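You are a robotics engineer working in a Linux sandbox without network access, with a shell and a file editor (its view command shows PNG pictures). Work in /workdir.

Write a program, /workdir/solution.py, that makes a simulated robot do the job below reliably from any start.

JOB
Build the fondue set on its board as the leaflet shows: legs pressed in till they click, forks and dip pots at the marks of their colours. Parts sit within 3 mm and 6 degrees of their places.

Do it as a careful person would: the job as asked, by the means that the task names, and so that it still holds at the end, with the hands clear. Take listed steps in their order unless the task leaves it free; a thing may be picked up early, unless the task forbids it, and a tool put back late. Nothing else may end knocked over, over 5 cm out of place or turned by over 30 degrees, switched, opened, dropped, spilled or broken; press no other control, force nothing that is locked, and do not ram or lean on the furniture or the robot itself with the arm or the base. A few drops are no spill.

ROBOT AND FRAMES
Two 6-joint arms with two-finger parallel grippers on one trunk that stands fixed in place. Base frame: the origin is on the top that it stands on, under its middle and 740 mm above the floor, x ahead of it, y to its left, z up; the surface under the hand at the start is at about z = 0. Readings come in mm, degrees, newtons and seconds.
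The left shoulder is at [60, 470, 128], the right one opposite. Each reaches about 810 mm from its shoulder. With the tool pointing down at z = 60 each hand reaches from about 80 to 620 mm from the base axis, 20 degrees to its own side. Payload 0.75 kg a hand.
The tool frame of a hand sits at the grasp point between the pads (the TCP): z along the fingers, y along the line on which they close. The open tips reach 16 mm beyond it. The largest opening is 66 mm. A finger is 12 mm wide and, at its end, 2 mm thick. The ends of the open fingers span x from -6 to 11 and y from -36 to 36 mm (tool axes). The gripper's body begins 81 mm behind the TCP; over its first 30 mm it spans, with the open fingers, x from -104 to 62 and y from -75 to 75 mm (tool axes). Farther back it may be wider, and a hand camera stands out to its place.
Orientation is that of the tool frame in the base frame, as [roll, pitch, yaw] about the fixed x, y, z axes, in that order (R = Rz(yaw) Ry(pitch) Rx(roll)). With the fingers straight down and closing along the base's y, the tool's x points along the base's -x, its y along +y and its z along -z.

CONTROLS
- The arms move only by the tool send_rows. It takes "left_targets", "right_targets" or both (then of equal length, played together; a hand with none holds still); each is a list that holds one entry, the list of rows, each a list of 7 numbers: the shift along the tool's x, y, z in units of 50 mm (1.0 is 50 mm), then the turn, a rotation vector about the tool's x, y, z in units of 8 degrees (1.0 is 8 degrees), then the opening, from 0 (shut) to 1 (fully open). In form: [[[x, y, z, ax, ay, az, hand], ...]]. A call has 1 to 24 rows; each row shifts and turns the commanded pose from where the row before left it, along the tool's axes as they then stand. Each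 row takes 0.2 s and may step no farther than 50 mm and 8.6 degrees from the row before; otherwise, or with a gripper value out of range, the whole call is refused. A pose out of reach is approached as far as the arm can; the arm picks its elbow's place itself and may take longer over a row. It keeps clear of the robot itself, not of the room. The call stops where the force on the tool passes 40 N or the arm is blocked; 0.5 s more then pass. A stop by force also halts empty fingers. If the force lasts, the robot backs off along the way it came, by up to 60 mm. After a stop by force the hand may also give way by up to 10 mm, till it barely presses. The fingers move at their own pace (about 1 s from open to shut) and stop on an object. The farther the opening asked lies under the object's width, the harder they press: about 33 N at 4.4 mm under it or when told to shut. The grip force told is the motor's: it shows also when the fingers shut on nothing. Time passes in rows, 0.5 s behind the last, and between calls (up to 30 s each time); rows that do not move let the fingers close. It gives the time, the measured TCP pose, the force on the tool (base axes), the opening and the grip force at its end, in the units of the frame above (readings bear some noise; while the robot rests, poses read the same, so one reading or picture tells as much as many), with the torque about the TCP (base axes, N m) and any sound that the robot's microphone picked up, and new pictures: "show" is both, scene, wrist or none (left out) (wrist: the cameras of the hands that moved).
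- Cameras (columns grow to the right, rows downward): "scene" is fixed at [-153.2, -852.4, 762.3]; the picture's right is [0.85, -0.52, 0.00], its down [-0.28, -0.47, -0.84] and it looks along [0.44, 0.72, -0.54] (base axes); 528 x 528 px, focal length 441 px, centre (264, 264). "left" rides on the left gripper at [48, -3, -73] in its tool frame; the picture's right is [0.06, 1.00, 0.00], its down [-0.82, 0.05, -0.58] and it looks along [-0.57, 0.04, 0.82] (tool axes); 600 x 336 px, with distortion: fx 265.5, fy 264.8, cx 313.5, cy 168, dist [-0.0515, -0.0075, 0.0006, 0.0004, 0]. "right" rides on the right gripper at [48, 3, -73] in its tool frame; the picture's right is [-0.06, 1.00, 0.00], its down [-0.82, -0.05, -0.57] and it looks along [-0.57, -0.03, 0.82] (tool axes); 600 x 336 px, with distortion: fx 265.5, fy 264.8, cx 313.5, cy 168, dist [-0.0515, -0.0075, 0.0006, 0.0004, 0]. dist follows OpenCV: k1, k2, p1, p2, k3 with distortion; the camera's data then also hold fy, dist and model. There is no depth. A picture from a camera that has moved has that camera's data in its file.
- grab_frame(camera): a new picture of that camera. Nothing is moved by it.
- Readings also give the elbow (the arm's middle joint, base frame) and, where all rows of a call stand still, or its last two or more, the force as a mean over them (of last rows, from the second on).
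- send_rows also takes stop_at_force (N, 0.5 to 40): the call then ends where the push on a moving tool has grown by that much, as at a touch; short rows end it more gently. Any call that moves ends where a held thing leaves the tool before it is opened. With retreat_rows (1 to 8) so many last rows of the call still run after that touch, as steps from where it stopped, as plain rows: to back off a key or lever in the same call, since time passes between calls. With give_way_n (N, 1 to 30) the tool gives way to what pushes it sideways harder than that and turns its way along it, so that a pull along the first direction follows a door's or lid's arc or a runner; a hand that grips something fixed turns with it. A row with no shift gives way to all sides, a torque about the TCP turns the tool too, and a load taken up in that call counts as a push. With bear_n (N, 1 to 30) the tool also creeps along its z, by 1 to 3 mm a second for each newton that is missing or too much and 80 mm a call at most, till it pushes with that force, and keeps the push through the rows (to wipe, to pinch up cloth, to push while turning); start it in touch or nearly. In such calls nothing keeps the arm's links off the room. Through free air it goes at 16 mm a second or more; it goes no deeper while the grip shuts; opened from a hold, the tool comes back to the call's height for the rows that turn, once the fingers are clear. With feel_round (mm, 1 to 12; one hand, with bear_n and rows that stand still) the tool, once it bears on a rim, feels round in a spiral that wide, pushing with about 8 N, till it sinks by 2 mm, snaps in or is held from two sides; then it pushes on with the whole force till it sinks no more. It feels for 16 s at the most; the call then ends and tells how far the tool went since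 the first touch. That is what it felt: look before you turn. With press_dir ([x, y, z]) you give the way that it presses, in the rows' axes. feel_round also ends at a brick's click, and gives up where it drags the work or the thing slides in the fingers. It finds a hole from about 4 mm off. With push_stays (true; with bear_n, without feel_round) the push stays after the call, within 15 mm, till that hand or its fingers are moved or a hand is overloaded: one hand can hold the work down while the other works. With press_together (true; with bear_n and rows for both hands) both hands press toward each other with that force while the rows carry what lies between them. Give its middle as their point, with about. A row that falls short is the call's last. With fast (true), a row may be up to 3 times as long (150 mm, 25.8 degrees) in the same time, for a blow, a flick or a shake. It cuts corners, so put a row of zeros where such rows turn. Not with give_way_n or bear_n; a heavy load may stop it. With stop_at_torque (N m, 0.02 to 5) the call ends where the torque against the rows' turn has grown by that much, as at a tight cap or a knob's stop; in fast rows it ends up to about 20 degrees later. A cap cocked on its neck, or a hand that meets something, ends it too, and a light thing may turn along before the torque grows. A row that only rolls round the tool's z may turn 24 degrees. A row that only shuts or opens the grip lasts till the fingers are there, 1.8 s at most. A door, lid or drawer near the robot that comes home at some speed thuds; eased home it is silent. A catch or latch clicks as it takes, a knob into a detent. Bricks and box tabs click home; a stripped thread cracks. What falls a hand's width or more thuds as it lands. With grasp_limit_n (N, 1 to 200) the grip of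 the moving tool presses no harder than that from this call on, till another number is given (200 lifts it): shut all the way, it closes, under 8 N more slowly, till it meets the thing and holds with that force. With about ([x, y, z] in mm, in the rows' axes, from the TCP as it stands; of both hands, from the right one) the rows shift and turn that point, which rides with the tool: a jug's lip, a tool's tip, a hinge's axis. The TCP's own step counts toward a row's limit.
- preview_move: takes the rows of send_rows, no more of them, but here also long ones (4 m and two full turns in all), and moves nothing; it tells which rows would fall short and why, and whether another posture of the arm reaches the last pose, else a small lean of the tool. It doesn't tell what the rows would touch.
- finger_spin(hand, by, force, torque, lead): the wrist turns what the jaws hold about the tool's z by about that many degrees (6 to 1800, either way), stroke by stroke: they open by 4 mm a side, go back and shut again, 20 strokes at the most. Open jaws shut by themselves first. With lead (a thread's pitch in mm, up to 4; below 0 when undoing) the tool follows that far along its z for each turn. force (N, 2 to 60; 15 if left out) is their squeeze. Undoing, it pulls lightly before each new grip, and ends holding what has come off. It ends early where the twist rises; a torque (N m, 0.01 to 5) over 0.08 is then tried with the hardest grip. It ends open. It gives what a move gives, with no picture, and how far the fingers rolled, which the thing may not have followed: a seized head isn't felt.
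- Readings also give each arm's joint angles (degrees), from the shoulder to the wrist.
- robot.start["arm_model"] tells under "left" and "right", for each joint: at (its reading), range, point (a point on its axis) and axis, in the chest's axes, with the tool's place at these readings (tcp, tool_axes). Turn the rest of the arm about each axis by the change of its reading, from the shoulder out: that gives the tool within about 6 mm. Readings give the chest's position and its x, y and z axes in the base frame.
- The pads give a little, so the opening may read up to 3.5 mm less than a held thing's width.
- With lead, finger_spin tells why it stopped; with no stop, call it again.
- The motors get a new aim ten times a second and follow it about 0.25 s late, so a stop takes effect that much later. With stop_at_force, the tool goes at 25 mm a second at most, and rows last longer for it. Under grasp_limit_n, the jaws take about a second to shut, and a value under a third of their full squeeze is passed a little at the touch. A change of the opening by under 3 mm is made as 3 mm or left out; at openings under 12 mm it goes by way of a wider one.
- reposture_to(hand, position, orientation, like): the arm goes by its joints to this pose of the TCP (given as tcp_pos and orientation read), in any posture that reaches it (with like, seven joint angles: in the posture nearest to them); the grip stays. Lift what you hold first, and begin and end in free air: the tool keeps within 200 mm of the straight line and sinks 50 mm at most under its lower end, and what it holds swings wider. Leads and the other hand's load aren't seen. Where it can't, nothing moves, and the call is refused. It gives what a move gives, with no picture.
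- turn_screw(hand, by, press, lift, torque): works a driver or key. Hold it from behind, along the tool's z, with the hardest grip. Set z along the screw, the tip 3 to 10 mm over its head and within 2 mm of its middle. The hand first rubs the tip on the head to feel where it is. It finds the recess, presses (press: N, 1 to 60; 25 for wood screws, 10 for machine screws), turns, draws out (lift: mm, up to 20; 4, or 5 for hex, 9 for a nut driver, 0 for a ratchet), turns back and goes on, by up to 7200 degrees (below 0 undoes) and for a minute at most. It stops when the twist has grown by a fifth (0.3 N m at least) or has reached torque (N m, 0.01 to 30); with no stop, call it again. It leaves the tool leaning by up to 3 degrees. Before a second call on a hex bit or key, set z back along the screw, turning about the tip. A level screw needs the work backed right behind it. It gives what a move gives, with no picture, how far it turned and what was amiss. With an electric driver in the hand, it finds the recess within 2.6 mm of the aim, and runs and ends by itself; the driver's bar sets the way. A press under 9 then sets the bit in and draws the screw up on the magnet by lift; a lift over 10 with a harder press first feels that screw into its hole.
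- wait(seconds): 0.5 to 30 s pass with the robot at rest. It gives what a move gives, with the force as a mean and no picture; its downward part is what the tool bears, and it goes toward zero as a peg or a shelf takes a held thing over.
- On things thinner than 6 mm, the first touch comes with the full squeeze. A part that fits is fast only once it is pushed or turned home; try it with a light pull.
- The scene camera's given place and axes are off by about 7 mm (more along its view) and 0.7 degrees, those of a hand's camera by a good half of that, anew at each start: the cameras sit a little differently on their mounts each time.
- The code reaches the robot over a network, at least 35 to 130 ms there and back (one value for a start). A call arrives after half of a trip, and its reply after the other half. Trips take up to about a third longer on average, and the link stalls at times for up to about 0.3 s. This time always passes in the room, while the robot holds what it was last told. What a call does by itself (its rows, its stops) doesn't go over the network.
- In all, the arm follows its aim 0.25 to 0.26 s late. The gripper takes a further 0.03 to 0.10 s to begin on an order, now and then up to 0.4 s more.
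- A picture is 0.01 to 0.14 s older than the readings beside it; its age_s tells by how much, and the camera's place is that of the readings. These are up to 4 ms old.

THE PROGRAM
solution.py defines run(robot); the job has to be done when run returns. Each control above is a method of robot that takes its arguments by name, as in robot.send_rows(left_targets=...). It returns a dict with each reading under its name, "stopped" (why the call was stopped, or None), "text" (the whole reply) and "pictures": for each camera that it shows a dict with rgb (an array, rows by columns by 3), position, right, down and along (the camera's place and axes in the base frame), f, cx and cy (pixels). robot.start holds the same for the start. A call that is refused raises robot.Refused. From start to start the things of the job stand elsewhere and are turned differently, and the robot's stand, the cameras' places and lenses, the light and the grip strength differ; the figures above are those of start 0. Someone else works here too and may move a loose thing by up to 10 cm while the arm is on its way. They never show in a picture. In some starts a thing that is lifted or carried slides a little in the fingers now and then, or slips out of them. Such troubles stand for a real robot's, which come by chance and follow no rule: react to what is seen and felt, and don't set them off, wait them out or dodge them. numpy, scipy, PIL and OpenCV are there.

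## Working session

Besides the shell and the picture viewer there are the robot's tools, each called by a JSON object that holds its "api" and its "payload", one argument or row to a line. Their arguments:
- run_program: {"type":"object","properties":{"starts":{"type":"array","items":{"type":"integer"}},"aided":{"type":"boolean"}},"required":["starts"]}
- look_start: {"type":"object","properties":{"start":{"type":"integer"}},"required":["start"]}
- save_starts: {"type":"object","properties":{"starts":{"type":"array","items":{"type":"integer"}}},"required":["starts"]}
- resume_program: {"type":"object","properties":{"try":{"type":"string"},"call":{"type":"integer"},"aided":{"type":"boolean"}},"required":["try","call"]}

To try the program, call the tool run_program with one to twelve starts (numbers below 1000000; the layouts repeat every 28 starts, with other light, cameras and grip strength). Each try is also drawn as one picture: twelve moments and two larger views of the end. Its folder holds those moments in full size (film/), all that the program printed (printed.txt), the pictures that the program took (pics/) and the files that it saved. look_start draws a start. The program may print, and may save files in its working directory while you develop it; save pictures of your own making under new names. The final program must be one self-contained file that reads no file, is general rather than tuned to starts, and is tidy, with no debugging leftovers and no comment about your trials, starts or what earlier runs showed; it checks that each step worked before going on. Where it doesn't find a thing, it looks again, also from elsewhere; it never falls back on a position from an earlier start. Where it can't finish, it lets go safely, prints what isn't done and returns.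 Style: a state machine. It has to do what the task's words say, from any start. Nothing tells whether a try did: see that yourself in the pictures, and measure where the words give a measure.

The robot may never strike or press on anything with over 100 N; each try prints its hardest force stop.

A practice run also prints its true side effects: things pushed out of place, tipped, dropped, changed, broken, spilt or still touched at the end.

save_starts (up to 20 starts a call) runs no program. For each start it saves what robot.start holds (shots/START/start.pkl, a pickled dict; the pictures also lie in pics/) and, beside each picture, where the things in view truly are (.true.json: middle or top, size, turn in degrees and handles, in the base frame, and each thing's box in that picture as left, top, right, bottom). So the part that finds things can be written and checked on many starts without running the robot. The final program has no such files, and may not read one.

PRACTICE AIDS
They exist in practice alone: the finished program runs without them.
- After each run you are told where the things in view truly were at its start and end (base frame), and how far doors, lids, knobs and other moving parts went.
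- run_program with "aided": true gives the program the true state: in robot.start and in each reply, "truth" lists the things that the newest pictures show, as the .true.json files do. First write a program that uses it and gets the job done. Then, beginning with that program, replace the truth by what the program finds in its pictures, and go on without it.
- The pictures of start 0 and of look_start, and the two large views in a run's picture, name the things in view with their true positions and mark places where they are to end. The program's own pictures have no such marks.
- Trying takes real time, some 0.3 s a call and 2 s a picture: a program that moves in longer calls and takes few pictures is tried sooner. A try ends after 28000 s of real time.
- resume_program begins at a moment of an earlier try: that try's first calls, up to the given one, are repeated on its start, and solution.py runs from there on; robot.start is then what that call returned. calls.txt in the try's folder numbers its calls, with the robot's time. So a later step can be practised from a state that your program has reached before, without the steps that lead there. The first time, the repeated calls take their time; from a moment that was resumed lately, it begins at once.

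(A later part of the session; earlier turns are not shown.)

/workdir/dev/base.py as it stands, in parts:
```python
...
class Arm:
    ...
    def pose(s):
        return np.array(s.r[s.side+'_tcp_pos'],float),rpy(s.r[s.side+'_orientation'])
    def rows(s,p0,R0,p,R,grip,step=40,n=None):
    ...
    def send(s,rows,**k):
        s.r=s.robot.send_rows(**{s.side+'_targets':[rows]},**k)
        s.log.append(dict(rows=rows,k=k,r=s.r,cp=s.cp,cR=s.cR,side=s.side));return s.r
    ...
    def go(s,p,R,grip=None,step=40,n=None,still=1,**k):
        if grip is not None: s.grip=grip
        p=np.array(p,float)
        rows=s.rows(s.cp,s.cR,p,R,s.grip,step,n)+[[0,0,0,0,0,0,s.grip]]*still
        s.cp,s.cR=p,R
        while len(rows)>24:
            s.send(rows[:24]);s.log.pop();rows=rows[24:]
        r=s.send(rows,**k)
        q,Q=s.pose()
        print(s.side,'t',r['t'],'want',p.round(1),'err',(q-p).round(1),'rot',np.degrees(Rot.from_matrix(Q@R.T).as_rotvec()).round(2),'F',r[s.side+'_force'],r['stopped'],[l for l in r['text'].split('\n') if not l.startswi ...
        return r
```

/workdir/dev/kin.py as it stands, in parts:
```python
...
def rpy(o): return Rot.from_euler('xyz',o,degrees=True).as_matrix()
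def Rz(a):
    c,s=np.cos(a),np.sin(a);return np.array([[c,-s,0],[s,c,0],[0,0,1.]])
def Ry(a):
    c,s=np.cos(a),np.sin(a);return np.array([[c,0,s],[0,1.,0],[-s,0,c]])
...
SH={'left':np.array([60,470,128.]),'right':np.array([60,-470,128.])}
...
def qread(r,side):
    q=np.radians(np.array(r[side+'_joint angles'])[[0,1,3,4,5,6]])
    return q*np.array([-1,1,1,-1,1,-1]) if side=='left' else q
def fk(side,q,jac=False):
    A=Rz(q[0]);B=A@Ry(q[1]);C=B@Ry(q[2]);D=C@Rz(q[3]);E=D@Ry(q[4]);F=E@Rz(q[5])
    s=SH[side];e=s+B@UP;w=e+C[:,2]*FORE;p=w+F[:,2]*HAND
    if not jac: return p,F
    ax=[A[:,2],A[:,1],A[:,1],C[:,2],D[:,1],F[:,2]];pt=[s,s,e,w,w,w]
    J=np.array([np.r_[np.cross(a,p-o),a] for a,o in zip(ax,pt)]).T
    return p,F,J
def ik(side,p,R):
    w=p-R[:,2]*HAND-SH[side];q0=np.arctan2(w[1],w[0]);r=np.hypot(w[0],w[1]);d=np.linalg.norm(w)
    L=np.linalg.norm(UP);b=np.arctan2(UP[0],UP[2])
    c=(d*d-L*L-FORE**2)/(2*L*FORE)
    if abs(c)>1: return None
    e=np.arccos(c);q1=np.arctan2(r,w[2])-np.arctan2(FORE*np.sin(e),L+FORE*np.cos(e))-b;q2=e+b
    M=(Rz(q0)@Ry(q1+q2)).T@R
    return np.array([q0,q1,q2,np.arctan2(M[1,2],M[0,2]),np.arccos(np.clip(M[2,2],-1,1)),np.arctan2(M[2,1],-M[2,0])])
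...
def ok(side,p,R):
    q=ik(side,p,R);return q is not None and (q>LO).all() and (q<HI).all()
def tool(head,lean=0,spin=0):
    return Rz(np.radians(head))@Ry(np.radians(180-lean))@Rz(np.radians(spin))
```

View /workdir/tmp/a.png

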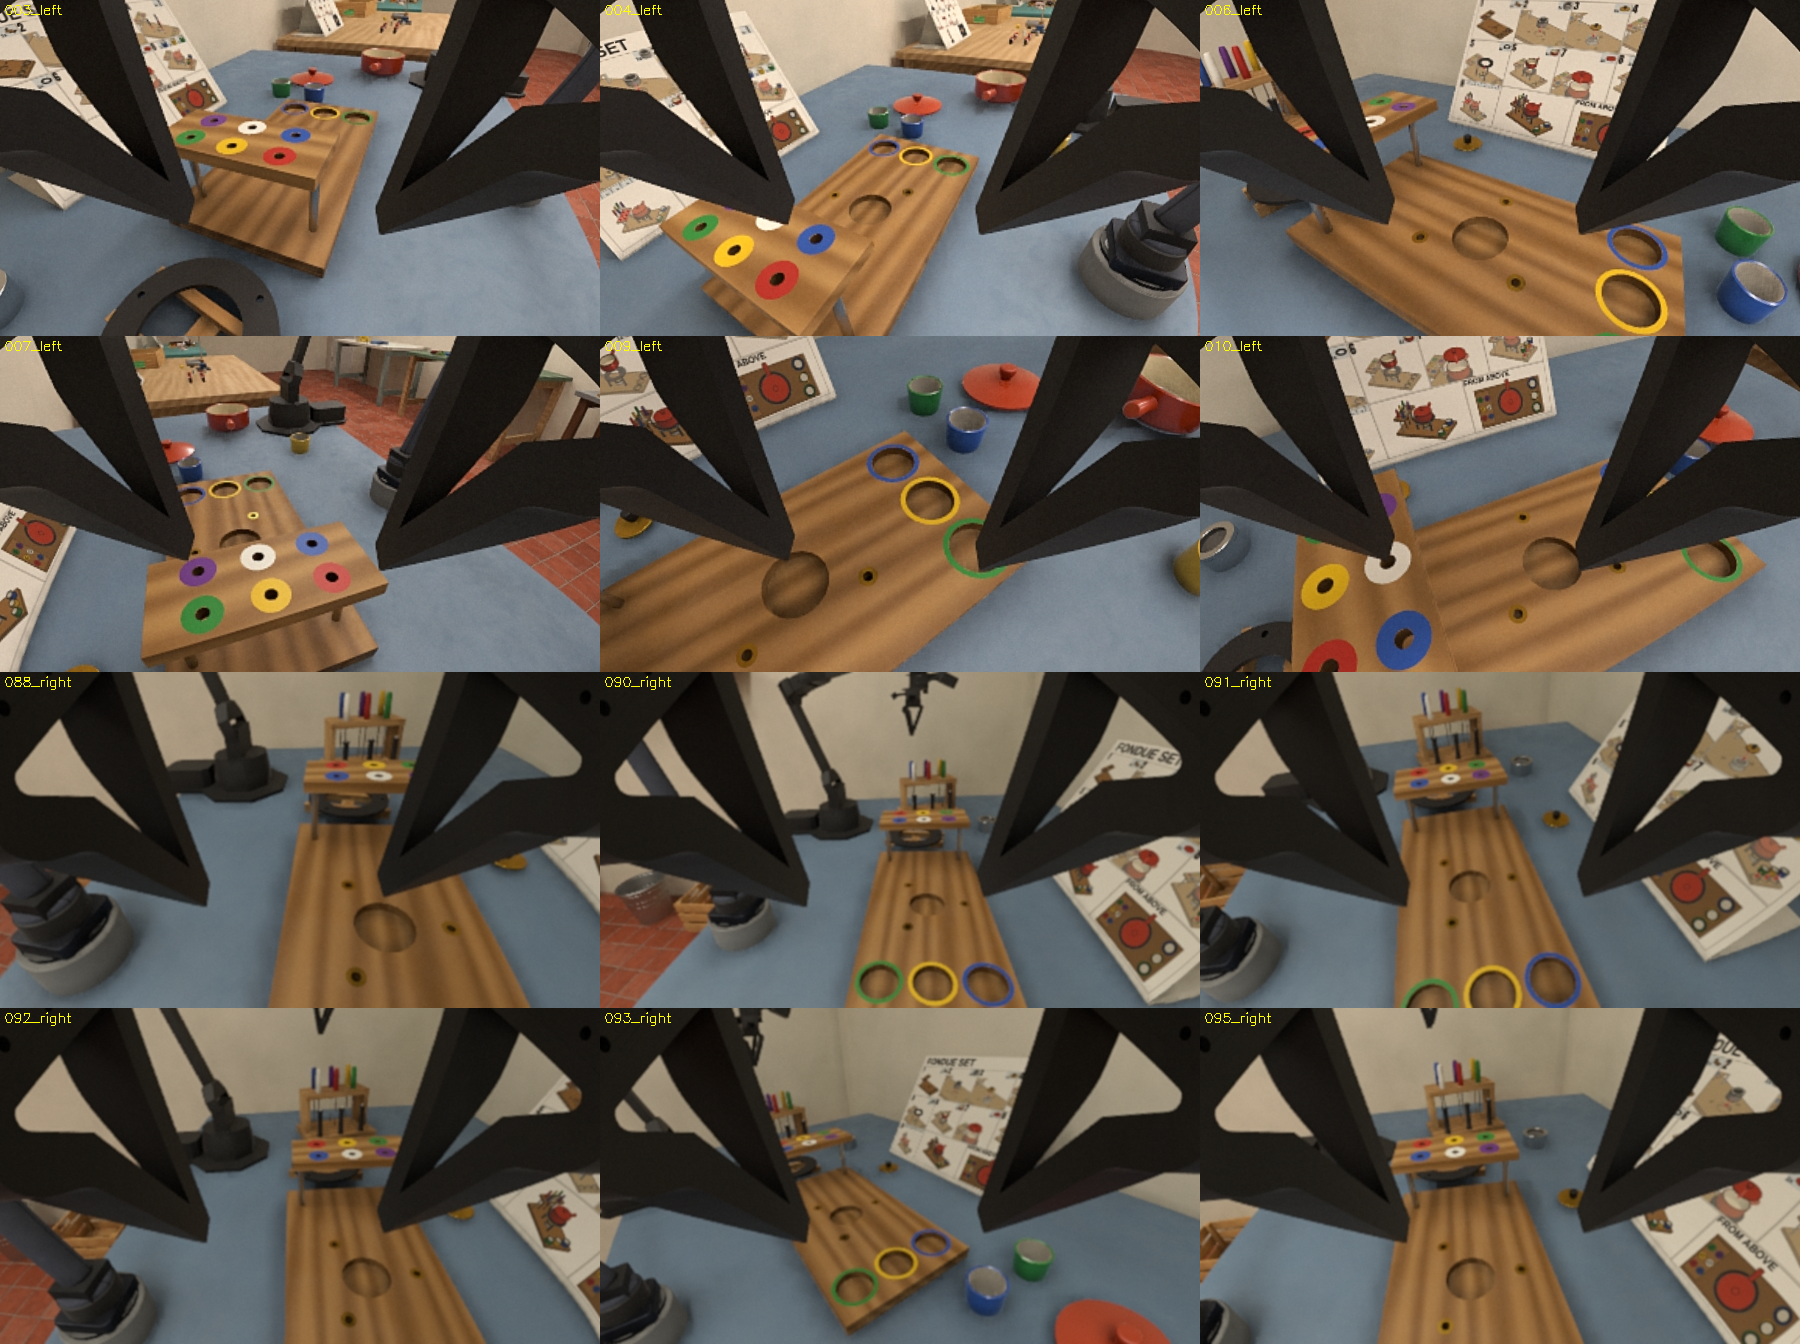

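```bash
cd /workdir; cat > tmp/t.py <<'E'
import sys;sys.path.insert(0,'dev')
from kin import *
import pickle,cv2,json
from scipy.optimize import least_squares
np.set_printoptions(precision=1,suppress=True,linewidth=200)
obs={'003':(0,0,dict(g=(191,137),y=(231,145),r=(279,156),p=(213,121),w=(252,128),b=(295,135),Y=(325,112),G=(357,118))),
'004':(600,0,dict(g=(700,227),y=(733,250),r=(777,279),b=(815,238),B=(884,147),Y=(915,156),G=(950,164),c=(870,208),s1=(835,195),s3=(908,192))),
'006':(1200,0,dict(c=(1480,238),s1=(1506,202),s2=(1420,237),s3=(1515,283),Y=(1631,302),B=(1637,247))),
'007':(0,336,dict(g=(202,613),y=(271,594),r=(332,577),p=(198,571),w=(258,556),b=(312,543),Y=(225,488),G=(259,483),s3=(253,516))),
'009':(600,336,dict(B=(893,464),Y=(930,500),c=(795,584),s3=(868,576),s2=(747,655))),
'010':(1200,336,dict(y=(1325,586),b=(1404,638),w=(1387,561),c=(1552,563),s1=(1523,517),s2=(1518,613),s3=(1618,566)))}
def pts(v):
    a,b,h,d,e,R,zb,ox=v
    return dict(g=(ox+a,b,h),y=(ox,b,h),r=(ox-a,b,h),p=(ox+a,d,h),w=(ox,d,h),b=(ox-a,d,h),B=(66,-e,zb),Y=(0,-e,zb),G=(-66,-e,zb),c=(0,0,zb),s1=(R,0,zb),s2=(-R/2,R*.866,zb),s3=(-R/2,-R*.866,zb))
K=np.array([[265.5,0,313.5],[0,264.8,168],[0,0,1]]);D=np.array([-0.0515,-0.0075,0.0006,0.0004,0])
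x0=[55,175,95,130,160,65,16,0];cams=[]
for k in obs:
    j=json.load(open(f'runs/005_start3/pics/{k}_left.json'));R=np.array([j['right'],j['down'],j['along']]);p=np.array(j['position'])-[300,45,0]
    cams.append(p);x0+=[*cv2.Rodrigues(R)[0].ravel(),*p]
def res(x):
    P=pts(x[:8]);out=[(x[6]-16)*10]
    for i,(k,(ox,oy,o)) in enumerate(obs.items()):
        c=x[8+6*i:14+6*i];R=cv2.Rodrigues(c[:3])[0]
        uv=cv2.projectPoints(np.array([P[n] for n in o],float),c[:3],-R@c[3:],K,D)[0][:,0]
        out+=list((uv-np.array([(599-(a-ox),335-(b-oy)) for a,b in o.values()])).ravel())
    return out
s=least_squares(res,x0);print(s.x[:8],np.std(s.fun))
for i in range(6): print(s.x[11+6*i:14+6*i],cams[i])
E
python3 tmp/t.py
```

```text
[ 49.1 170.7 120.6 131.5 150.7  63.7  16.    2.2] 0.41290665996539505
[-133.3  345.3  250.1] [-124.2  359.4  263.6]
[-169.   214.1  280. ] [-163.2  228.2  295.9]
[-163.9  -98.   236.7] [-156.5  -99.5  251.3]
[ 32.3 283.9 286.1] [ 46.9 301.5 302.3]
[-121.8  -33.6  234.2] [-103.9  -28.   256.6]
[-98.4  94.9 264.7] [-91.1 104.9 281.9]
```

```bash
cd /workdir; cat > dev/v0.py <<'E'
from kin import *
import cv2
from scipy.optimize import least_squares
K=np.array([[265.5,0,313.5],[0,264.8,168],[0,0,1]]);D=np.array([-0.0515,-0.0075,0.0006,0.0004,0])
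def proj(R,t,P):
    X=(P-t)@R.T;z=np.maximum(X[:,2],1);x=X[:,0]/z;y=X[:,1]/z;r2=np.minimum(x*x+y*y,3)
    k=1+D[0]*r2+D[1]*r2*r2
    return np.c_[K[0,0]*(x*k+2*D[2]*x*y+D[3]*(r2+2*x*x))+K[0,2],K[1,1]*(y*k+D[2]*(r2+2*y*y)+2*D[3]*x*y)+K[1,2]]
def blobs(rgb):
    h,s,v=cv2.split(cv2.cvtColor(cv2.GaussianBlur(rgb,(0,0),.7),cv2.COLOR_RGB2HSV).astype(int));h*=2
    M=dict(red=((h<10)|(h>345))&(s>100)&(v>90),yellow=(h>39)&(h<60)&(s>140)&(v>130),green=(h>90)&(h<165)&(s>70)&(v>50),blue=(h>212)&(h<250)&(s>80)&(v>70),purple=(h>262)&(h<320)&(s>60)&(v>50),white=(s<50)&(v>190))
    out=[]
    for n,m in M.items():
        for c in cv2.findContours(m.astype(np.uint8),cv2.RETR_EXTERNAL,cv2.CHAIN_APPROX_NONE)[0]:
            if len(c)<20: continue
            hull=cv2.convexHull(c);a=cv2.contourArea(hull)
            if a<40 or len(hull)<6: continue
            (x,y),(p,q),_=cv2.fitEllipse(c)
            if abs(np.pi*p*q/4/a-1)<.1 and cv2.contourArea(c)>.85*a: out.append((n,x,y,max(p,q)))
    return out
def geom(v):
    a,b,h,d,e,R,ox,a2,rd,rh,ro,rs,rsh,rc,ri=v;zb=16
    C={}
    for n,x,y in (('green',a,b),('yellow',0,b),('red',-a,b),('purple',a,d),('white',0,d),('blue',-a,d)):
        C['d'+n]=((x+ox,y,h),rd,n);C['h'+n]=((x+ox,y,h),rh,'dark')
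    for n,x in (('blue',a2),('yellow',0),('green',-a2)): C['r'+n]=((x,-e,zb),ro,n);C['i'+n]=((x,-e,zb),ri,'-'+n)
    for i in range(3):
        c=(R*np.cos(i*2.0944),R*np.sin(i*2.0944),zb);C[f's{i}']=(c,rs,'brass');C[f'k{i}']=(c,rsh,'dark')
    C['c']=((0,0,zb),rc,'dim')
    return C
W=dict(red=(1,-1.6,.6),yellow=(0,1,-1.3),green=(-1,1,0),blue=(-1,0,1),purple=(0,-1,1),white=(0,0,1),dark=(-.5,-.5,0),brass=(-.3,1,-1.6),dim=(-.5,-.5,0))
def circ(c,r,a): return np.array(c)+r*np.c_[np.cos(a),np.sin(a),0*a]
def edges(img,fm,R,t,C,win,only=None):
    out=[];s=np.arange(-win-2,win+2.01,.5)
    for n,(c,r,col) in C.items():
        if only and n[0] not in only: continue
        a=np.linspace(0,2*np.pi,32 if r>12 else 12,endpoint=False)
        P=circ(c,r,a);u=proj(R,t,P);T=proj(R,t,circ(c,r,a+.01))-u;N=np.c_[T[:,1],-T[:,0]];N/=np.linalg.norm(N,axis=1)[:,None]+1e-9
        N*=np.sign(((u-u.mean(0))*N).sum(1))[:,None]
        g=(u[:,None]+N[:,None]*s[None,:,None]).astype(np.float32)
        pr=cv2.remap(img,g[...,0],g[...,1],cv2.INTER_LINEAR);bad=cv2.remap(fm,g[...,0],g[...,1],cv2.INTER_NEAREST,borderValue=1).any(1)
        w=-np.array(W[col[1:]]) if col[0]=='-' else np.array(W[col])
        f=pr@w;d=f[:,:-4]-f[:,4:];k=d.argmax(1);i=np.arange(len(a));good=~bad&(k>0)&(k<d.shape[1]-1)&(d[i,k]>8)&((P-t)@R[2]>40)
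        k=np.clip(k,1,d.shape[1]-2);off=s[k+2]+.25*(d[i,k-1]-d[i,k+1])/np.minimum(d[i,k-1]-2*d[i,k]+d[i,k+1],-1e-6)
        if good.sum()>3: out.append((n,a[good],(u+N*off[:,None])[good],N[good]))
    return out
def eres(R,t,C,E):
    P=np.vstack([circ(C[n][0],C[n][1],a) for n,a,_,_ in E])
    return ((proj(R,t,P)-np.vstack([e[2] for e in E]))*np.vstack([e[3] for e in E])).sum(1)
def fmask(rgb):
    m=(cv2.GaussianBlur(rgb,(0,0),1).max(2)<75).astype(np.uint8);m=cv2.morphologyEx(m,cv2.MORPH_OPEN,np.ones((3,3)))
    n,l,st,_=cv2.connectedComponentsWithStats(m);return cv2.dilate((np.isin(l,np.nonzero(st[:,4]>3000)[0])&(m>0)).astype(np.uint8),np.ones((3,3)))
E
cat > tmp/ba.py <<'E'
import sys;sys.path.insert(0,'dev')
from v0 import *
import pickle
np.set_printoptions(precision=2,suppress=True,linewidth=200)
v=np.array([50,172,121,132,151,64,2,66,17,4.5,32,8,4,31,27.])
def pose(x,R0,t0): return Rot.from_rotvec(x[:3]).as_matrix()@R0,t0+x[3:6]
ALL=[]
for run,c in (('005_start3',(300,45)),('005_start10',(300,-50)),('005_start23',(300,40))):
    L=pickle.load(open(f'runs/{run}/log.pkl','rb'));C=geom(v);nn=0
    for ie,e in enumerate(L):
        side=e['side'];p=e['r']['pictures'].get(side)
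        if p is None: continue
        R0=np.array([p['right'],p['down'],p['along']]);R0=Rot.from_matrix(R0).as_matrix();t0=p['position']-[*c,0]
        B=blobs(p['rgb']);names=[n for n in C if n[0] in 'dr'];P=np.array([C[n][0] for n in names],float)
        best=None
        U=proj(R0,t0,P)
        for i,n in enumerate(names):
          for b in B:
            if b[0]!=C[n][2] or np.hypot(*(U[i]-b[1:3]))>110: continue
            R,t=R0,t0;u=U+(b[1:3]-U[i])
            for tol in (22,12,4):
                m=[]
                for j,n2 in enumerate(names):
                    sz=2*C[n2][1]*265/((P[j]-t)@R[2])
                    cand=[(np.hypot(*(u[j]-bb[1:3])),bb) for bb in B if bb[0]==C[n2][2] and .7<bb[3]/sz<1.5]
                    if cand and min(cand)[0]<tol: m.append((j,min(cand)[1][1:3]))
                if len(m)<2: break
                idx=[a for a,_ in m];uv=np.array([a for _,a in m])
                s=least_squares(lambda x:np.r_[(proj(*pose(x,R0,t0),P[idx])-uv).ravel(),x[:3]/.1,x[3:]/25],np.zeros(6),x_scale=[.01]*3+[3]*3)
                R,t=pose(s.x,R0,t0);u=proj(R,t,P)
            else:
                sc=len(m)*10-s.cost
                if best is None or sc>best[0]: best=(sc,R,t,len(m))
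        if best is None or best[3]<3: continue
        _,R,t,_=best;img=cv2.GaussianBlur(p['rgb'].astype(np.float32),(0,0),.6);fm=fmask(p['rgb'])
        for win,only in ((5,'dr'),(4,'drk'),(2.5,None),(2,None)):
            E=edges(img,fm,R,t,C,win,only)
            s=least_squares(lambda x:eres(*pose(x,R,t),C,E),np.zeros(6),x_scale=[.01]*3+[3]*3,loss='cauchy',f_scale=.6)
            R,t=pose(s.x,R,t)
        ALL.append(dict(run=run,side=side,ie=ie,R=R,t=t,E=E,r={k:a for k,a in e['r'].items() if k!='pictures'},R0=R0,t0=p['position'],img=p['rgb'],rms=np.median(abs(s.fun)),n=len(E)));nn+=1
    print(run,nn,np.array([a['rms'] for a in ALL if a['run']==run]))
pickle.dump(ALL,open('tmp/all.pkl','wb'))
E
time python3 tmp/ba.py
```

```text
005_start3 49 [0.9  0.8  1.12 0.95 0.6  0.56 0.62 1.02 1.03 0.87 0.9  0.85 0.81 0.99 0.58 1.   0.99 0.93 1.02 0.62 0.94 0.73 1.05 0.97 0.98 0.64 0.49 0.51 0.63 0.7  0.67 0.66 0.79 0.59 0.68 0.64 0.57 0.71 0.59
 0.75 0.8  0.81 0.84 0.63 0.58 0.73 0.73 0.74 0.67]
005_start10 61 [0.83 0.87 1.06 0.95 0.8  1.03 1.02 1.04 0.98 1.01 0.86 0.78 0.89 0.87 0.89 0.87 0.9  1.01 0.8  0.91 0.91 0.88 1.14 1.07 1.14 1.14 1.   0.75 0.82 0.73 0.91 0.93 0.88 0.82 0.61 0.7  0.47 0.75 0.78
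 0.87 0.84 0.61 0.86 0.53 0.47 0.83 0.76 0.56 0.81 0.69 0.69 0.67 0.66 0.64 0.65 0.74 0.58 0.8  0.65 0.49 0.48]
005_start23 49 [0.9  0.93 1.05 0.66 1.06 1.07 1.02 0.62 0.89 0.85 1.   1.   0.96 0.82 0.61 0.95 0.9  0.88 0.92 1.18 1.12 1.1  0.64 0.45 0.55 0.69 0.56 0.64 0.52 0.51 0.82 0.58 0.68 0.64 0.69 0.55 0.64 0.73 0.73
 0.89 0.92 0.87 0.84 0.57 0.65 0.68 0.56 0.59 0.58]
real	0m36.695s
user	0m35.582s
sys	0m1.043s
```

```bash
cd /workdir; cat > tmp/ba2.py <<'E'
import sys;sys.path.insert(0,'dev')
from v0 import *
import pickle
np.set_printoptions(precision=2,suppress=True,linewidth=200)
v=np.array([50,172,121,132,151,64,2,66,17,4.5,32,8,4,31,27.])
def pose(x,R0,t0): return Rot.from_rotvec(x[:3]).as_matrix()@R0,t0+x[3:6]
ALL=pickle.load(open('tmp/all.pkl','rb'))
for a in ALL: a['f']=cv2.GaussianBlur(a['img'].astype(np.float32),(0,0),.6);a['fm']=fmask(a['img'])
for it in range(8):
    H=np.zeros((15,15));g=np.zeros(15);C=geom(v);med=[]
    for a in ALL:
        R,t=a['R'],a['t'];E=a['E']=edges(a['f'],a['fm'],R,t,C,4 if it<3 else 2.5)
        r=eres(R,t,C,E);w=1/(1+(r/(1.5 if it<3 else .5))**2)
        Jp=np.array([(eres(*pose(d,R,t),C,E)-r)/d.sum() for d in np.diag([1e-4]*3+[.01]*3)]).T
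        Jg=np.array([(eres(R,t,geom(v+d),E)-r)/.01 for d in np.eye(15)*.01]).T
        A=np.linalg.inv(Jp.T@(w[:,None]*Jp));B=Jp.T@(w[:,None]*Jg);bp=Jp.T@(w*r)
        H+=Jg.T@(w[:,None]*Jg)-B.T@A@B;g+=Jg.T@(w*r)-B.T@A@bp;a['sol']=(A,B,bp);med.append(np.median(abs(r)));a['rms']=med[-1]
    H[0,0]+=1e8;dv=-np.linalg.solve(H,g);v=v+dv
    for a in ALL:
        A,B,bp=a['sol'];a['R'],a['t']=pose(-A@(bp+B@dv),a['R'],a['t']);a['cov']=A
    print(v,np.median(med))
for a in ALL: del a['f'],a['fm']
pickle.dump((v,ALL),open('tmp/all2.pkl','wb'))
ims=[]
for a in ALL[4:100:24]:
    im=cv2.resize(a['img'][...,::-1],None,fx=1.6,fy=1.6,interpolation=cv2.INTER_CUBIC)
    for n,(c,r,_) in geom(v).items():
        for u in proj(a['R'],a['t'],circ(c,r,np.linspace(0,6.28,24))): cv2.circle(im,tuple(((u+.5)*1.6-.5).round().astype(int)),0,(255,255,0),1)
    ims.append(im[::-1,::-1])
cv2.imwrite('tmp/a.png',np.vstack([np.hstack(ims[:2]),np.hstack(ims[2:4])]))
E
time python3 tmp/ba2.py
```

```text
[ 50.   172.98 122.59 133.04 152.47  64.95   0.43  67.07  14.99   4.51  30.92   8.17   3.96  30.53  24.79] 0.9501833195136316
[ 50.   174.28 123.75 134.33 153.93  65.61   0.08  67.57  14.9    4.7   30.97   8.32   4.03  30.75  24.85] 0.3435137606781771
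[ 50.   174.74 124.11 134.77 154.48  65.88   0.01  67.79  14.9    4.73  31.05   8.47   4.    30.87  24.92] 0.28753257451773384
[ 50.   174.85 124.3  134.87 154.68  65.95  -0.03  67.89  14.9    4.72  31.04   8.66   4.    30.9   25.04] 0.27001152337688317
[ 50.   174.9  124.37 134.93 154.77  65.99  -0.04  67.94  14.9    4.72  31.05   8.73   4.01  30.92  25.1 ] 0.25681775854889727
[ 50.   174.93 124.4  134.95 154.82  66.    -0.05  67.96  14.9    4.72  31.05   8.75   4.01  30.92  25.13] 0.25127337454256427
[ 50.   174.94 124.4  134.96 154.83  66.    -0.05  67.96  14.9    4.72  31.05   8.76   4.01  30.92  25.14] 0.2478087444406942
[ 50.   174.95 124.41 134.96 154.84  66.01  -0.05  67.96  14.9    4.72  31.06   8.76   4.01  30.93  25.15] 0.24561123242971528
real	0m17.993s
user	0m17.604s
sys	0m0.612s
```

View /workdir/tmp/a.png

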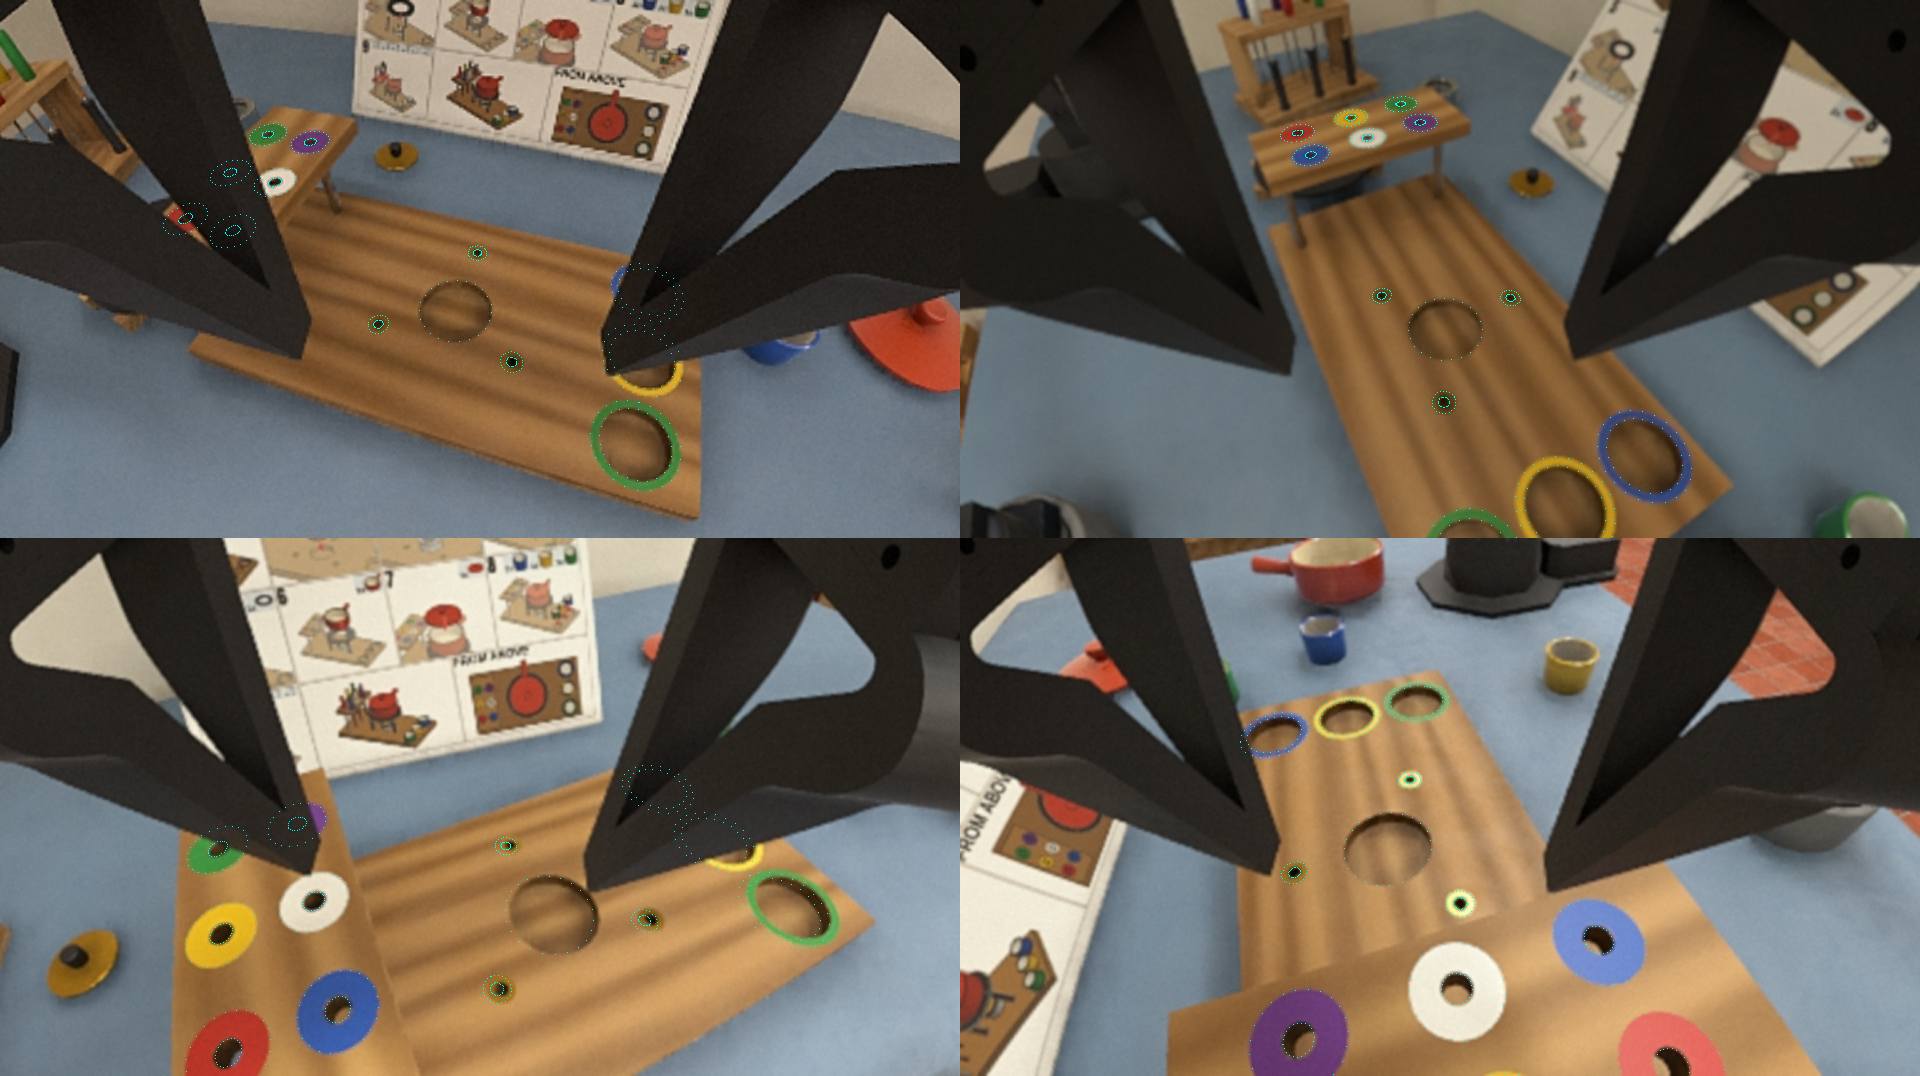

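```bash
cd /workdir; cat > tmp/ba3.py <<'E'
import sys;sys.path.insert(0,'dev')
from v0 import *
import pickle
np.set_printoptions(precision=2,suppress=True,linewidth=200)
v,ALL=pickle.load(open('tmp/all2.pkl','rb'))
v=np.array([50,175,124.4,135,155,66,0,68,14.9,4.72,31.05,8.8,4,31,25.15]);C=geom(v)
def pose(x,R0,t0): return Rot.from_rotvec(x[:3]).as_matrix()@R0,t0+x[3:6]
G=[]
for a in ALL:
    f=cv2.GaussianBlur(a['img'].astype(np.float32),(0,0),.6);fm=fmask(a['img']);R,t=a['R'],a['t']
    for win,only,fs in ((8,'dr',2),(6,'drk',2),(4,'drk',1),(3,None,.6),(2,None,.4)):
        E=edges(f,fm,R,t,C,win,only)
        s=least_squares(lambda x:eres(*pose(x,R,t),C,E),np.zeros(6),x_scale=[.01]*3+[3]*3,loss='cauchy',f_scale=fs)
        R,t=pose(s.x,R,t)
    a.update(R=R,t=t,E=E,rms=np.median(abs(s.fun)),cov=np.linalg.inv(s.jac.T@s.jac)*.5**2)
    if a['rms']<.36 and np.sqrt(np.diag(a['cov'])[3:]).max()<1: G.append(a)
print(len(G),len(ALL))
pickle.dump(G,open('tmp/good.pkl','wb'))
for a in G[:3]+G[-3:]:
    s=a['side'];p=np.array(a['r'][s+'_tcp_pos']);Q=rpy(a['r'][s+'_orientation'])
    print(s,Q.T@(a['t0']-p),(a['R0']@Q).round(4).tolist(),np.sqrt(np.diag(a['cov']))*[57,57,57,1,1,1])
E
python3 tmp/ba3.py; cat > tmp/ba4.py <<'E'
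import sys;sys.path.insert(0,'dev')
from v0 import *
import pickle
np.set_printoptions(precision=2,suppress=True,linewidth=200)
G=pickle.load(open('tmp/good.pkl','rb'))
def rv(x): return Rot.from_rotvec(x).as_matrix()
for run in ('005_start3','005_start10','005_start23'):
  for side in ('left','right'):
    A=[a for a in G if a['run']==run and a['side']==side]
    Q=[qread(a['r'],side) for a in A]
    P=[(np.array(a['r'][side+'_tcp_pos']),rpy(a['r'][side+'_orientation'])) for a in A]
    Q=[ik(side,*p) for p in P]
    mp=np.mean([p[1].T@(a['t0']-p[0]) for a,p in zip(A,P)],0);mR=A[0]['R0']@P[0][1]
    def res(x,full=False):
        out=[]
        for a,q in zip(A,Q):
            dq=np.r_[0,x[10:14],0].copy()
            g2=np.sin(q[1]+.196)*.6+.4*np.sin(q[1]+q[2]);g3=np.sin(q[1]+q[2])
            p,R=fk(side,q);g5=np.cross(R[:,2],[0,0,-1.])@(Rz(q[0])@Ry(q[1]+q[2])@Rz(q[3]))[:,1]
            if len(x)>14: dq[1]+=x[14]*g2;dq[2]+=x[15]*g3;dq[4]+=x[16]*g5
            p,R=fk(side,q+dq);c=p+R@(mp+x[4:7]);Rc=rv(x[7:10])@mR@R.T
            B=Rz(x[3]);c=B.T@(c-x[:3]);Rc=Rc@B
            out+=[*(c-a['t']),*(Rot.from_matrix(a['R'].T@Rc).as_rotvec()*57.3*4)]
        return np.array(out) if full else np.r_[out,x[4:7]/5,x[2]/5,x[7:10]*20]
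    for n in (14,17):
        s=least_squares(res,np.r_[300,0,0,np.zeros(n-3)],loss='soft_l1');r=res(s.x,True).reshape(-1,6)
        print(run,side,len(A),'board',s.x[:3],np.degrees(s.x[3]).round(1),'mount',s.x[4:7],np.degrees(s.x[7:10]),'dq',np.degrees(s.x[10:]),'res',r.std(0)/[1,1,1,4,4,4])
E
python3 tmp/ba4.py
```

```text
140 159
left [ 48.    -3.54 -72.65] [[0.0612, 0.9981, 0.0001], [-0.8177, 0.0502, -0.5735], [-0.5724, 0.0351, 0.8192]] [0.05 0.06 0.07 0.37 0.34 0.42]
left [ 48.43  -3.53 -72.68] [[0.0609, 0.9981, 0.0003], [-0.817, 0.0501, -0.5745], [-0.5735, 0.0347, 0.8185]] [0.05 0.04 0.07 0.25 0.18 0.35]
left [ 47.64  -3.71 -72.42] [[0.0608, 0.9982, 0.0009], [-0.8168, 0.0503, -0.5747], [-0.5737, 0.0342, 0.8184]] [0.05 0.05 0.06 0.22 0.16 0.24]
right [ 47.52   2.53 -72.46] [[-0.0593, 0.9982, -0.0005], [-0.8158, -0.0487, -0.5762], [-0.5752, -0.0338, 0.8173]] [0.1  0.14 0.04 0.8  0.6  0.51]
right [ 47.59   2.74 -72.5 ] [[-0.0598, 0.9982, -0.0005], [-0.8155, -0.0491, -0.5766], [-0.5756, -0.0341, 0.817]] [0.11 0.15 0.04 0.81 0.63 0.54]
right [ 47.61   2.47 -72.38] [[-0.0599, 0.9982, 0.0001], [-0.8158, -0.0489, -0.5763], [-0.5752, -0.0345, 0.8173]] [0.11 0.14 0.04 0.76 0.6  0.55]
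005_start3 left 25 board [324.87  56.5    7.04] 0.8 mount [-4.81  1.92  2.17] [ 0.16  1.18 -2.43] dq [0.13 0.09 2.93 0.65] res [0.23 0.34 0.66 0.11 0.05 0.05]
005_start3 left 25 board [324.84  56.56   7.05] 0.8 mount [-4.78  1.98  1.99] [ 0.15  1.22 -2.42] dq [ 0.17  3.08  2.94  0.59 -0.12 -2.98  0.01] res [0.23 0.32 0.57 0.11 0.05 0.05]
005_start3 right 17 board [313.08  55.77   5.38] 0.5 mount [-1.71  3.9  -3.66] [ 0.46 -0.04 -0.1 ] dq [-0.07 -0.26  2.24  0.46] res [0.26 0.38 0.55 0.06 0.07 0.07]
005_start3 right 17 board [313.03  55.65   5.47] 0.5 mount [-1.72  3.94 -3.53] [ 0.46 -0.04 -0.11] dq [-0.18 -0.35  2.24  0.47  0.11  0.1   0.18] res [0.25 0.34 0.54 0.07 0.07 0.07]
005_start10 left 29 board [333.   -41.02   7.8 ] 1.0 mount [ 3.89  0.02 -4.07] [ 0.2   1.53 -2.88] dq [ 0.03  0.09  3.75 -0.85] res [0.25 0.27 0.65 0.1  0.06 0.06]
005_start10 left 29 board [332.83 -40.77   8.03] 1.1 mount [ 3.96 -0.11 -4.21] [ 0.18  1.49 -2.87] dq [-0.07  0.87  3.73 -0.82  0.07 -0.75 -0.24] res [0.26 0.27 0.63 0.1  0.05 0.06]
005_start10 right 24 board [322.19 -50.44   8.22] -0.0 mount [ 1.71  0.41 -1.2 ] [-0.35  1.07 -1.91] dq [-0.14 -0.04 -0.14 -0.74] res [0.25 0.27 0.36 0.06 0.04 0.05]
005_start10 right 24 board [322.13 -50.57   8.21] -0.0 mount [ 1.74  0.43 -1.2 ] [-0.36  1.07 -1.92] dq [-0.18  2.15 -0.14 -0.75  0.03 -2.18  0.04] res [0.25 0.27 0.35 0.06 0.04 0.05]
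005_start23 left 22 board [338.35  60.52   5.94] 1.1 mount [ 2.92  0.47 -7.33] [-0.02  0.18 -0.91] dq [ 0.31  0.18  4.24 -2.69] res [0.47 0.43 1.14 0.19 0.06 0.07]
005_start23 left 22 board [338.15  60.72   6.32] 1.1 mount [ 2.93  0.33 -7.64] [-0.05  0.16 -0.89] dq [ 0.2  -0.03  4.23 -2.65  0.14  0.26 -0.33] res [0.47 0.42 1.13 0.18 0.05 0.07]
005_start23 right 23 board [314.42  50.86   5.84] 0.1 mount [ 0.95  2.52 -0.84] [-0.05 -0.39  0.53] dq [ 0.19 -0.15  0.32  1.56] res [0.34 0.36 0.25 0.07 0.05 0.07]
005_start23 right 23 board [314.2   50.62   6.05] 0.1 mount [ 0.97  2.49 -0.46] [-0.06 -0.41  0.55] dq [-0.01 -0.86  0.32  1.63  0.2   0.69  0.16] res [0.33 0.36 0.24 0.07 0.05 0.07]
```

```bash
cd /workdir
cat > tmp/t.py <<'E'
import sys;sys.path.insert(0,'dev')
from v0 import *
import pickle,json,itertools
np.set_printoptions(precision=0,suppress=True,linewidth=200)
v=np.array([50,175,124.4,135,155,66,0,68,14.9,4.72,31.05,8.8,4,31,25.15]);C=geom(v)
def ray(p,u,v,z):
    d=p['along']+p['right']*(u-p['cx'])/p['f']+p['down']*(v-p['cy'])/p['f']
    return p['position']+d*(z-p['position'][2])/d[2]
def blobs(rgb):
    h,s,v=cv2.split(cv2.cvtColor(rgb,cv2.COLOR_RGB2HSV).astype(int));h*=2
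    M=dict(red=((h<10)|(h>345))&(s>100)&(v>90),yellow=(h>39)&(h<60)&(s>130)&(v>130),green=(h>70)&(h<165)&(s>70)&(v>50),blue=(h>218)&(h<260)&(s>60)&(v>70),purple=(h>262)&(h<330)&(s>60)&(v>50),white=(s<60)&(v>180))
    out=[]
    for n,m in M.items():
        for c in cv2.findContours(cv2.dilate(m.astype(np.uint8),np.ones((3,3))),cv2.RETR_EXTERNAL,cv2.CHAIN_APPROX_NONE)[0]:
            x,y,w,hh=cv2.boundingRect(c)
            if 5<w<45: out.append((n,x+w/2-.5,y+hh/2-.5))
    return out
res={}
for i in range(28):
    p=pickle.load(open(f'shots/{i}/start.pkl','rb'))['pictures']['scene'];B=blobs(p['rgb'])
    M=[(n,np.array(C[n][0][:2]),ray(p,b[1],b[2],C[n][0][2]+6)[:2]) for n in C if n[0] in 'dr' for b in B if b[0]==C[n][2]]
    A=np.array([m[1] for m in M]);Wd=np.array([m[2] for m in M]);best=(0,)
    for k in range(len(M)):
      for yaw in np.radians(np.arange(-30,31,1.)):
        R=Rz(yaw)[:2,:2];t=Wd[k]-R@A[k];d=np.linalg.norm(A@R.T+t-Wd,axis=1)
        sc=sum(max(0,1-(min(d[j] for j in range(len(M)) if M[j][0]==n)/12)**2) for n in set(M[j][0] for j in np.nonzero(d<12)[0]))
        if sc>best[0]: best=(sc,t,yaw)
    sc,t,yaw=best;R=Rz(yaw)[:2,:2];res[i]=(t,yaw)
    f=lambda s,xy:np.linalg.norm(t+R@xy-SH[s][:2])
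    print(i,round(sc,1),t,np.degrees(yaw).round(0),'L centre %.0f legs %.0f %.0f %.0f forks %.0f | R centre %.0f legs %.0f %.0f %.0f dips %.0f'%(f('left',[0,0]),f('left',[66,0]),f('left',[-33,57]),f('left',[-33,-57]),f('left',[50,135]),f('right',[0,0]),f('right',[66,0]),f('right',[-33,57]),f('right',[-33,-57]),f('right',[68,-155])))
pickle.dump(res,open('tmp/boards.pkl','wb'))
E
python3 tmp/t.py
```

```text
0 6.6 [328.  67.] 1.0 L centre 484 legs 522 418 517 forks 414 | R centre 601 legs 634 638 535 dips 512
1 2.9 [316. 138.] -6.0 L centre 420 legs 468 356 443 forks 379 | R centre 659 legs 682 706 596 dips 542
2 4.9 [332. 149.] 0.0 L centre 420 legs 466 356 447 forks 371 | R centre 676 legs 705 717 611 dips 575
3 4.0 [295.  67.] -2.0 L centre 466 legs 505 401 500 forks 396 | R centre 587 legs 614 630 522 dips 483
4 5.5 [ 324. -136.] 1.0 L centre 661 legs 689 595 703 forks 564 | R centre 426 legs 470 453 361 dips 380
5 6.9 [312. 152.] -2.0 L centre 406 legs 451 341 432 forks 358 | R centre 671 legs 696 715 606 dips 561
6 7.3 [ 311. -158.] 0.0 L centre 676 legs 703 611 719 forks 577 | R centre 401 legs 445 429 336 dips 356
7 6.5 [ 297. -141.] 0.0 L centre 656 legs 682 591 699 forks 556 | R centre 405 legs 447 436 340 dips 351
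8 4.1 [336. 138.] 0.0 L centre 432 legs 477 367 458 forks 381 | R centre 668 legs 698 709 603 dips 569
9 8.9 [301. -57.] -1.0 L centre 580 legs 611 514 619 forks 490 | R centre 478 legs 513 514 412 dips 399
10 6.4 [305. -70.] -3.0 L centre 593 legs 626 527 631 forks 508 | R centre 469 legs 504 507 404 dips 389
11 5.7 [294. 142.] 1.0 L centre 403 legs 443 337 435 forks 341 | R centre 656 legs 683 698 590 dips 551
12 6.6 [330. -26.] 0.0 L centre 565 legs 599 499 602 forks 483 | R centre 520 legs 557 555 454 dips 445
13 6.7 [302. -56.] 1.0 L centre 579 legs 609 514 620 forks 486 | R centre 479 legs 517 514 413 dips 407
14 7.2 [270. 195.] 0.0 L centre 347 legs 390 281 377 forks 296 | R centre 697 legs 720 743 633 dips 581
15 8.6 [309. 151.] 0.0 L centre 405 legs 448 340 434 forks 351 | R centre 669 legs 696 711 604 dips 563
16 6.9 [324. -57.] 0.0 L centre 590 legs 622 524 628 forks 502 | R centre 490 legs 528 523 424 dips 420
17 6.7 [292. -61.] 1.0 L centre 580 legs 608 515 622 forks 484 | R centre 470 legs 507 506 404 dips 396
18 8.6 [297. -38.] 0.0 L centre 560 legs 591 495 600 forks 470 | R centre 493 legs 528 530 427 dips 412
19 8.3 [316. 137.] 0.0 L centre 421 legs 464 355 450 forks 365 | R centre 658 legs 687 700 593 dips 556
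20 6.8 [320. -16.] -3.0 L centre 551 legs 588 485 586 forks 475 | R centre 523 legs 556 562 457 dips 435
21 2.0 [ 286. -210.] 1.0 L centre 717 legs 739 653 763 forks 610 | R centre 344 legs 392 370 280 dips 315
22 8.2 [299. 128.] 0.0 L centre 417 legs 458 351 449 forks 355 | R centre 644 legs 671 687 579 dips 539
23 3.7 [327.  59.] -1.0 L centre 490 legs 530 424 522 forks 423 | R centre 592 legs 624 632 527 dips 499
24 4.2 [329. 151.] -1.0 L centre 417 legs 464 353 443 forks 371 | R centre 676 legs 704 718 611 dips 572
25 7.7 [311. 136.] 0.0 L centre 417 legs 460 352 447 forks 360 | R centre 656 legs 684 698 591 dips 552
26 8.7 [319. 155.] 1.0 L centre 408 legs 452 343 436 forks 355 | R centre 677 legs 706 718 612 dips 576
27 8.9 [314. -32.] 0.0 L centre 562 legs 595 497 601 forks 476 | R centre 506 legs 542 542 440 dips 429
```

```bash
cd /workdir; sed -i "s/^        print(s.side,'t'/        if r['stopped'] or 'reach' in r['text']: print(s.side,'t'/" dev/base.py; cat > dev/e3.py <<'E'
def jgo(A,p,R,**k):
    q0=ik(A.side,A.cp,A.cR);q1=ik(A.side,np.array(p,float),R)
    n=int(np.ceil(max(abs(q1-q0).max()/np.radians(3.5),1)))
    jpath(A,[q0+(q1-q0)*(i+1)/n for i in range(n)]+[q1]*2,**k)
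def jpath(A,Q,**k):
    rows=[]
    for q in Q:
        p,R=fk(A.side,q);rows+=A.rows(A.cp,A.cR,p,R,A.grip,48);A.cp,A.cR=p,R
    while len(rows)>24: A.send(rows[:24]);A.log.pop();rows=rows[24:]
    r=A.send(rows,**k)
    if r['stopped'] or 'reach' in r['text']: print(A.cp,r['stopped'],r['text'][-200:])
def look(A,P,head,lean,dist,ang=22,safe=260):
    R=tool(head,lean);a=np.radians(ang);p=np.array(P)-R@(np.array([48,0,-73])+dist*np.array([-np.sin(a),0,np.cos(a)]))
    if not ok(A.side,p,R): print('no',P,head,lean,p.round());return
    if A.cp[2]<safe or p[2]<safe:
        for pp,RR in ((A.cp,A.cR),(p,R)):
            u=np.r_[pp[:2],max(safe,pp[2])]
            while not ok(A.side,u,RR) and np.linalg.norm(u[:2]-SH[A.side][:2])>250: u[:2]+=(SH[A.side][:2]-u[:2])*.03
            if ok(A.side,u,RR): jgo(A,u,RR)
    jgo(A,p,R,show='wrist');A.log[-1]['tag']=P
def run(robot):
    T={t['name']:np.array(t['centre']) for t in robot.start['truth']}
    c=np.array([328,67,22.])
    L,Rr=Arm(robot,'left'),Arm(robot,'right')
    for A in (L,Rr):
        p=A.cp.round();A.r=robot.reposture_to(hand=A.side,position=list(p),orientation=[180,0,180]);A.cp,A.cR=p,tool(0)
    for h,l,d,dy in ((-90,0,300,60),(-60,10,330,60),(-20,0,320,0),(0,-10,300,30),(30,0,300,40),(-120,0,330,70),(-70,-15,300,50),(10,15,330,0)): look(L,c+[0,dy,0],h,l,d,safe=230)
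    leg=[319,540,55]
    for h,l,d,a in ((110,35,200,25),(90,25,220,25),(130,20,230,25),(110,40,170,22),(70,15,250,20)): look(L,leg,h,l,d,a)
    for h,l,d,a in ((20,0,230,20),(60,10,220,20),(110,20,220,20),(-20,10,220,20)): look(L,[304,590,150],h,l,d,a)
    for h,l,d,a in ((0,0,220,22),(-60,0,250,22),(-100,20,240,20),(-30,-10,200,25)): look(L,[233,382,24],h,l,d,a)
    for h,l,d,a in ((-20,0,170,20),(0,35,170,22),(-50,0,230,20)): look(L,[454,390,12],h,l,d,a,200)
    for h,l,d,a in ((-90,0,180,18),(-90,35,200,22),(-40,0,240,20)): look(L,[73,134,25],h,l,d,a,230)
    jgo(L,[330,400,280],tool(-20))
    def stairs(A):
        q=ik(A.side,A.cp,A.cR);d=np.radians([.04,.15,.1,.05,.05,.05])
        for k in list(range(1,14))+list(range(12,-14,-1))+list(range(-12,10)):
            jpath(A,[q+k*d]);A.log[-1]['tag']='stair'
        for off in (0,3,0,-1,-2,1):
            jpath(A,[q+off*d+np.radians([.4,1.6,1.0,.5,.5,.5])*(1-i/26)*(-1)**i for i in range(22)]+[q+off*d]*2);A.log[-1]['tag']='dither'
    stairs(L)
    for h,l,d,dy in ((90,15,330,-20),(60,10,330,-60),(20,0,320,-90),(0,0,300,-120),(120,15,330,-40),(70,25,350,50)): look(Rr,c+[0,dy,0],h,l,d,safe=200)
    for h,l,d,a in ((0,0,260,22),(60,0,260,22),(-60,25,260,22),(100,35,260,22),(-100,40,280,22)): look(Rr,[259,-430,40],h,l,d,a,200)
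    for h,l,d,a in ((10,10,220,22),(10,40,220,22),(40,20,240,22)): look(Rr,[588,-366,20],h,l,d,a,200)
    for h,l,d,a in ((40,0,170,20),(20,35,200,20),(80,0,230,20)): look(Rr,[340,-208,25],h,l,d,a,200)
    for h,l,d,a in ((60,10,170,20),(60,30,200,20)): look(Rr,c+[-68,-155,0],h,l,d,a,200)
    jgo(Rr,[300,-20,200],tool(60));jgo(Rr,[300,-20,120],tool(60))
    stairs(Rr)
    for g in (1,.7,.4,.2,0):
        Rr.grip=g;jpath(Rr,[ik('right',Rr.cp,Rr.cR)]*6,show='both');Rr.log[-1]['tag']='grip'
    jgo(Rr,[300,-200,200],tool(60))
    pickle.dump(L.log+Rr.log,open('log.pkl','wb'))
E
cat dev/kin.py dev/base.py dev/e3.py > solution.py
```

```text
(no output)
```

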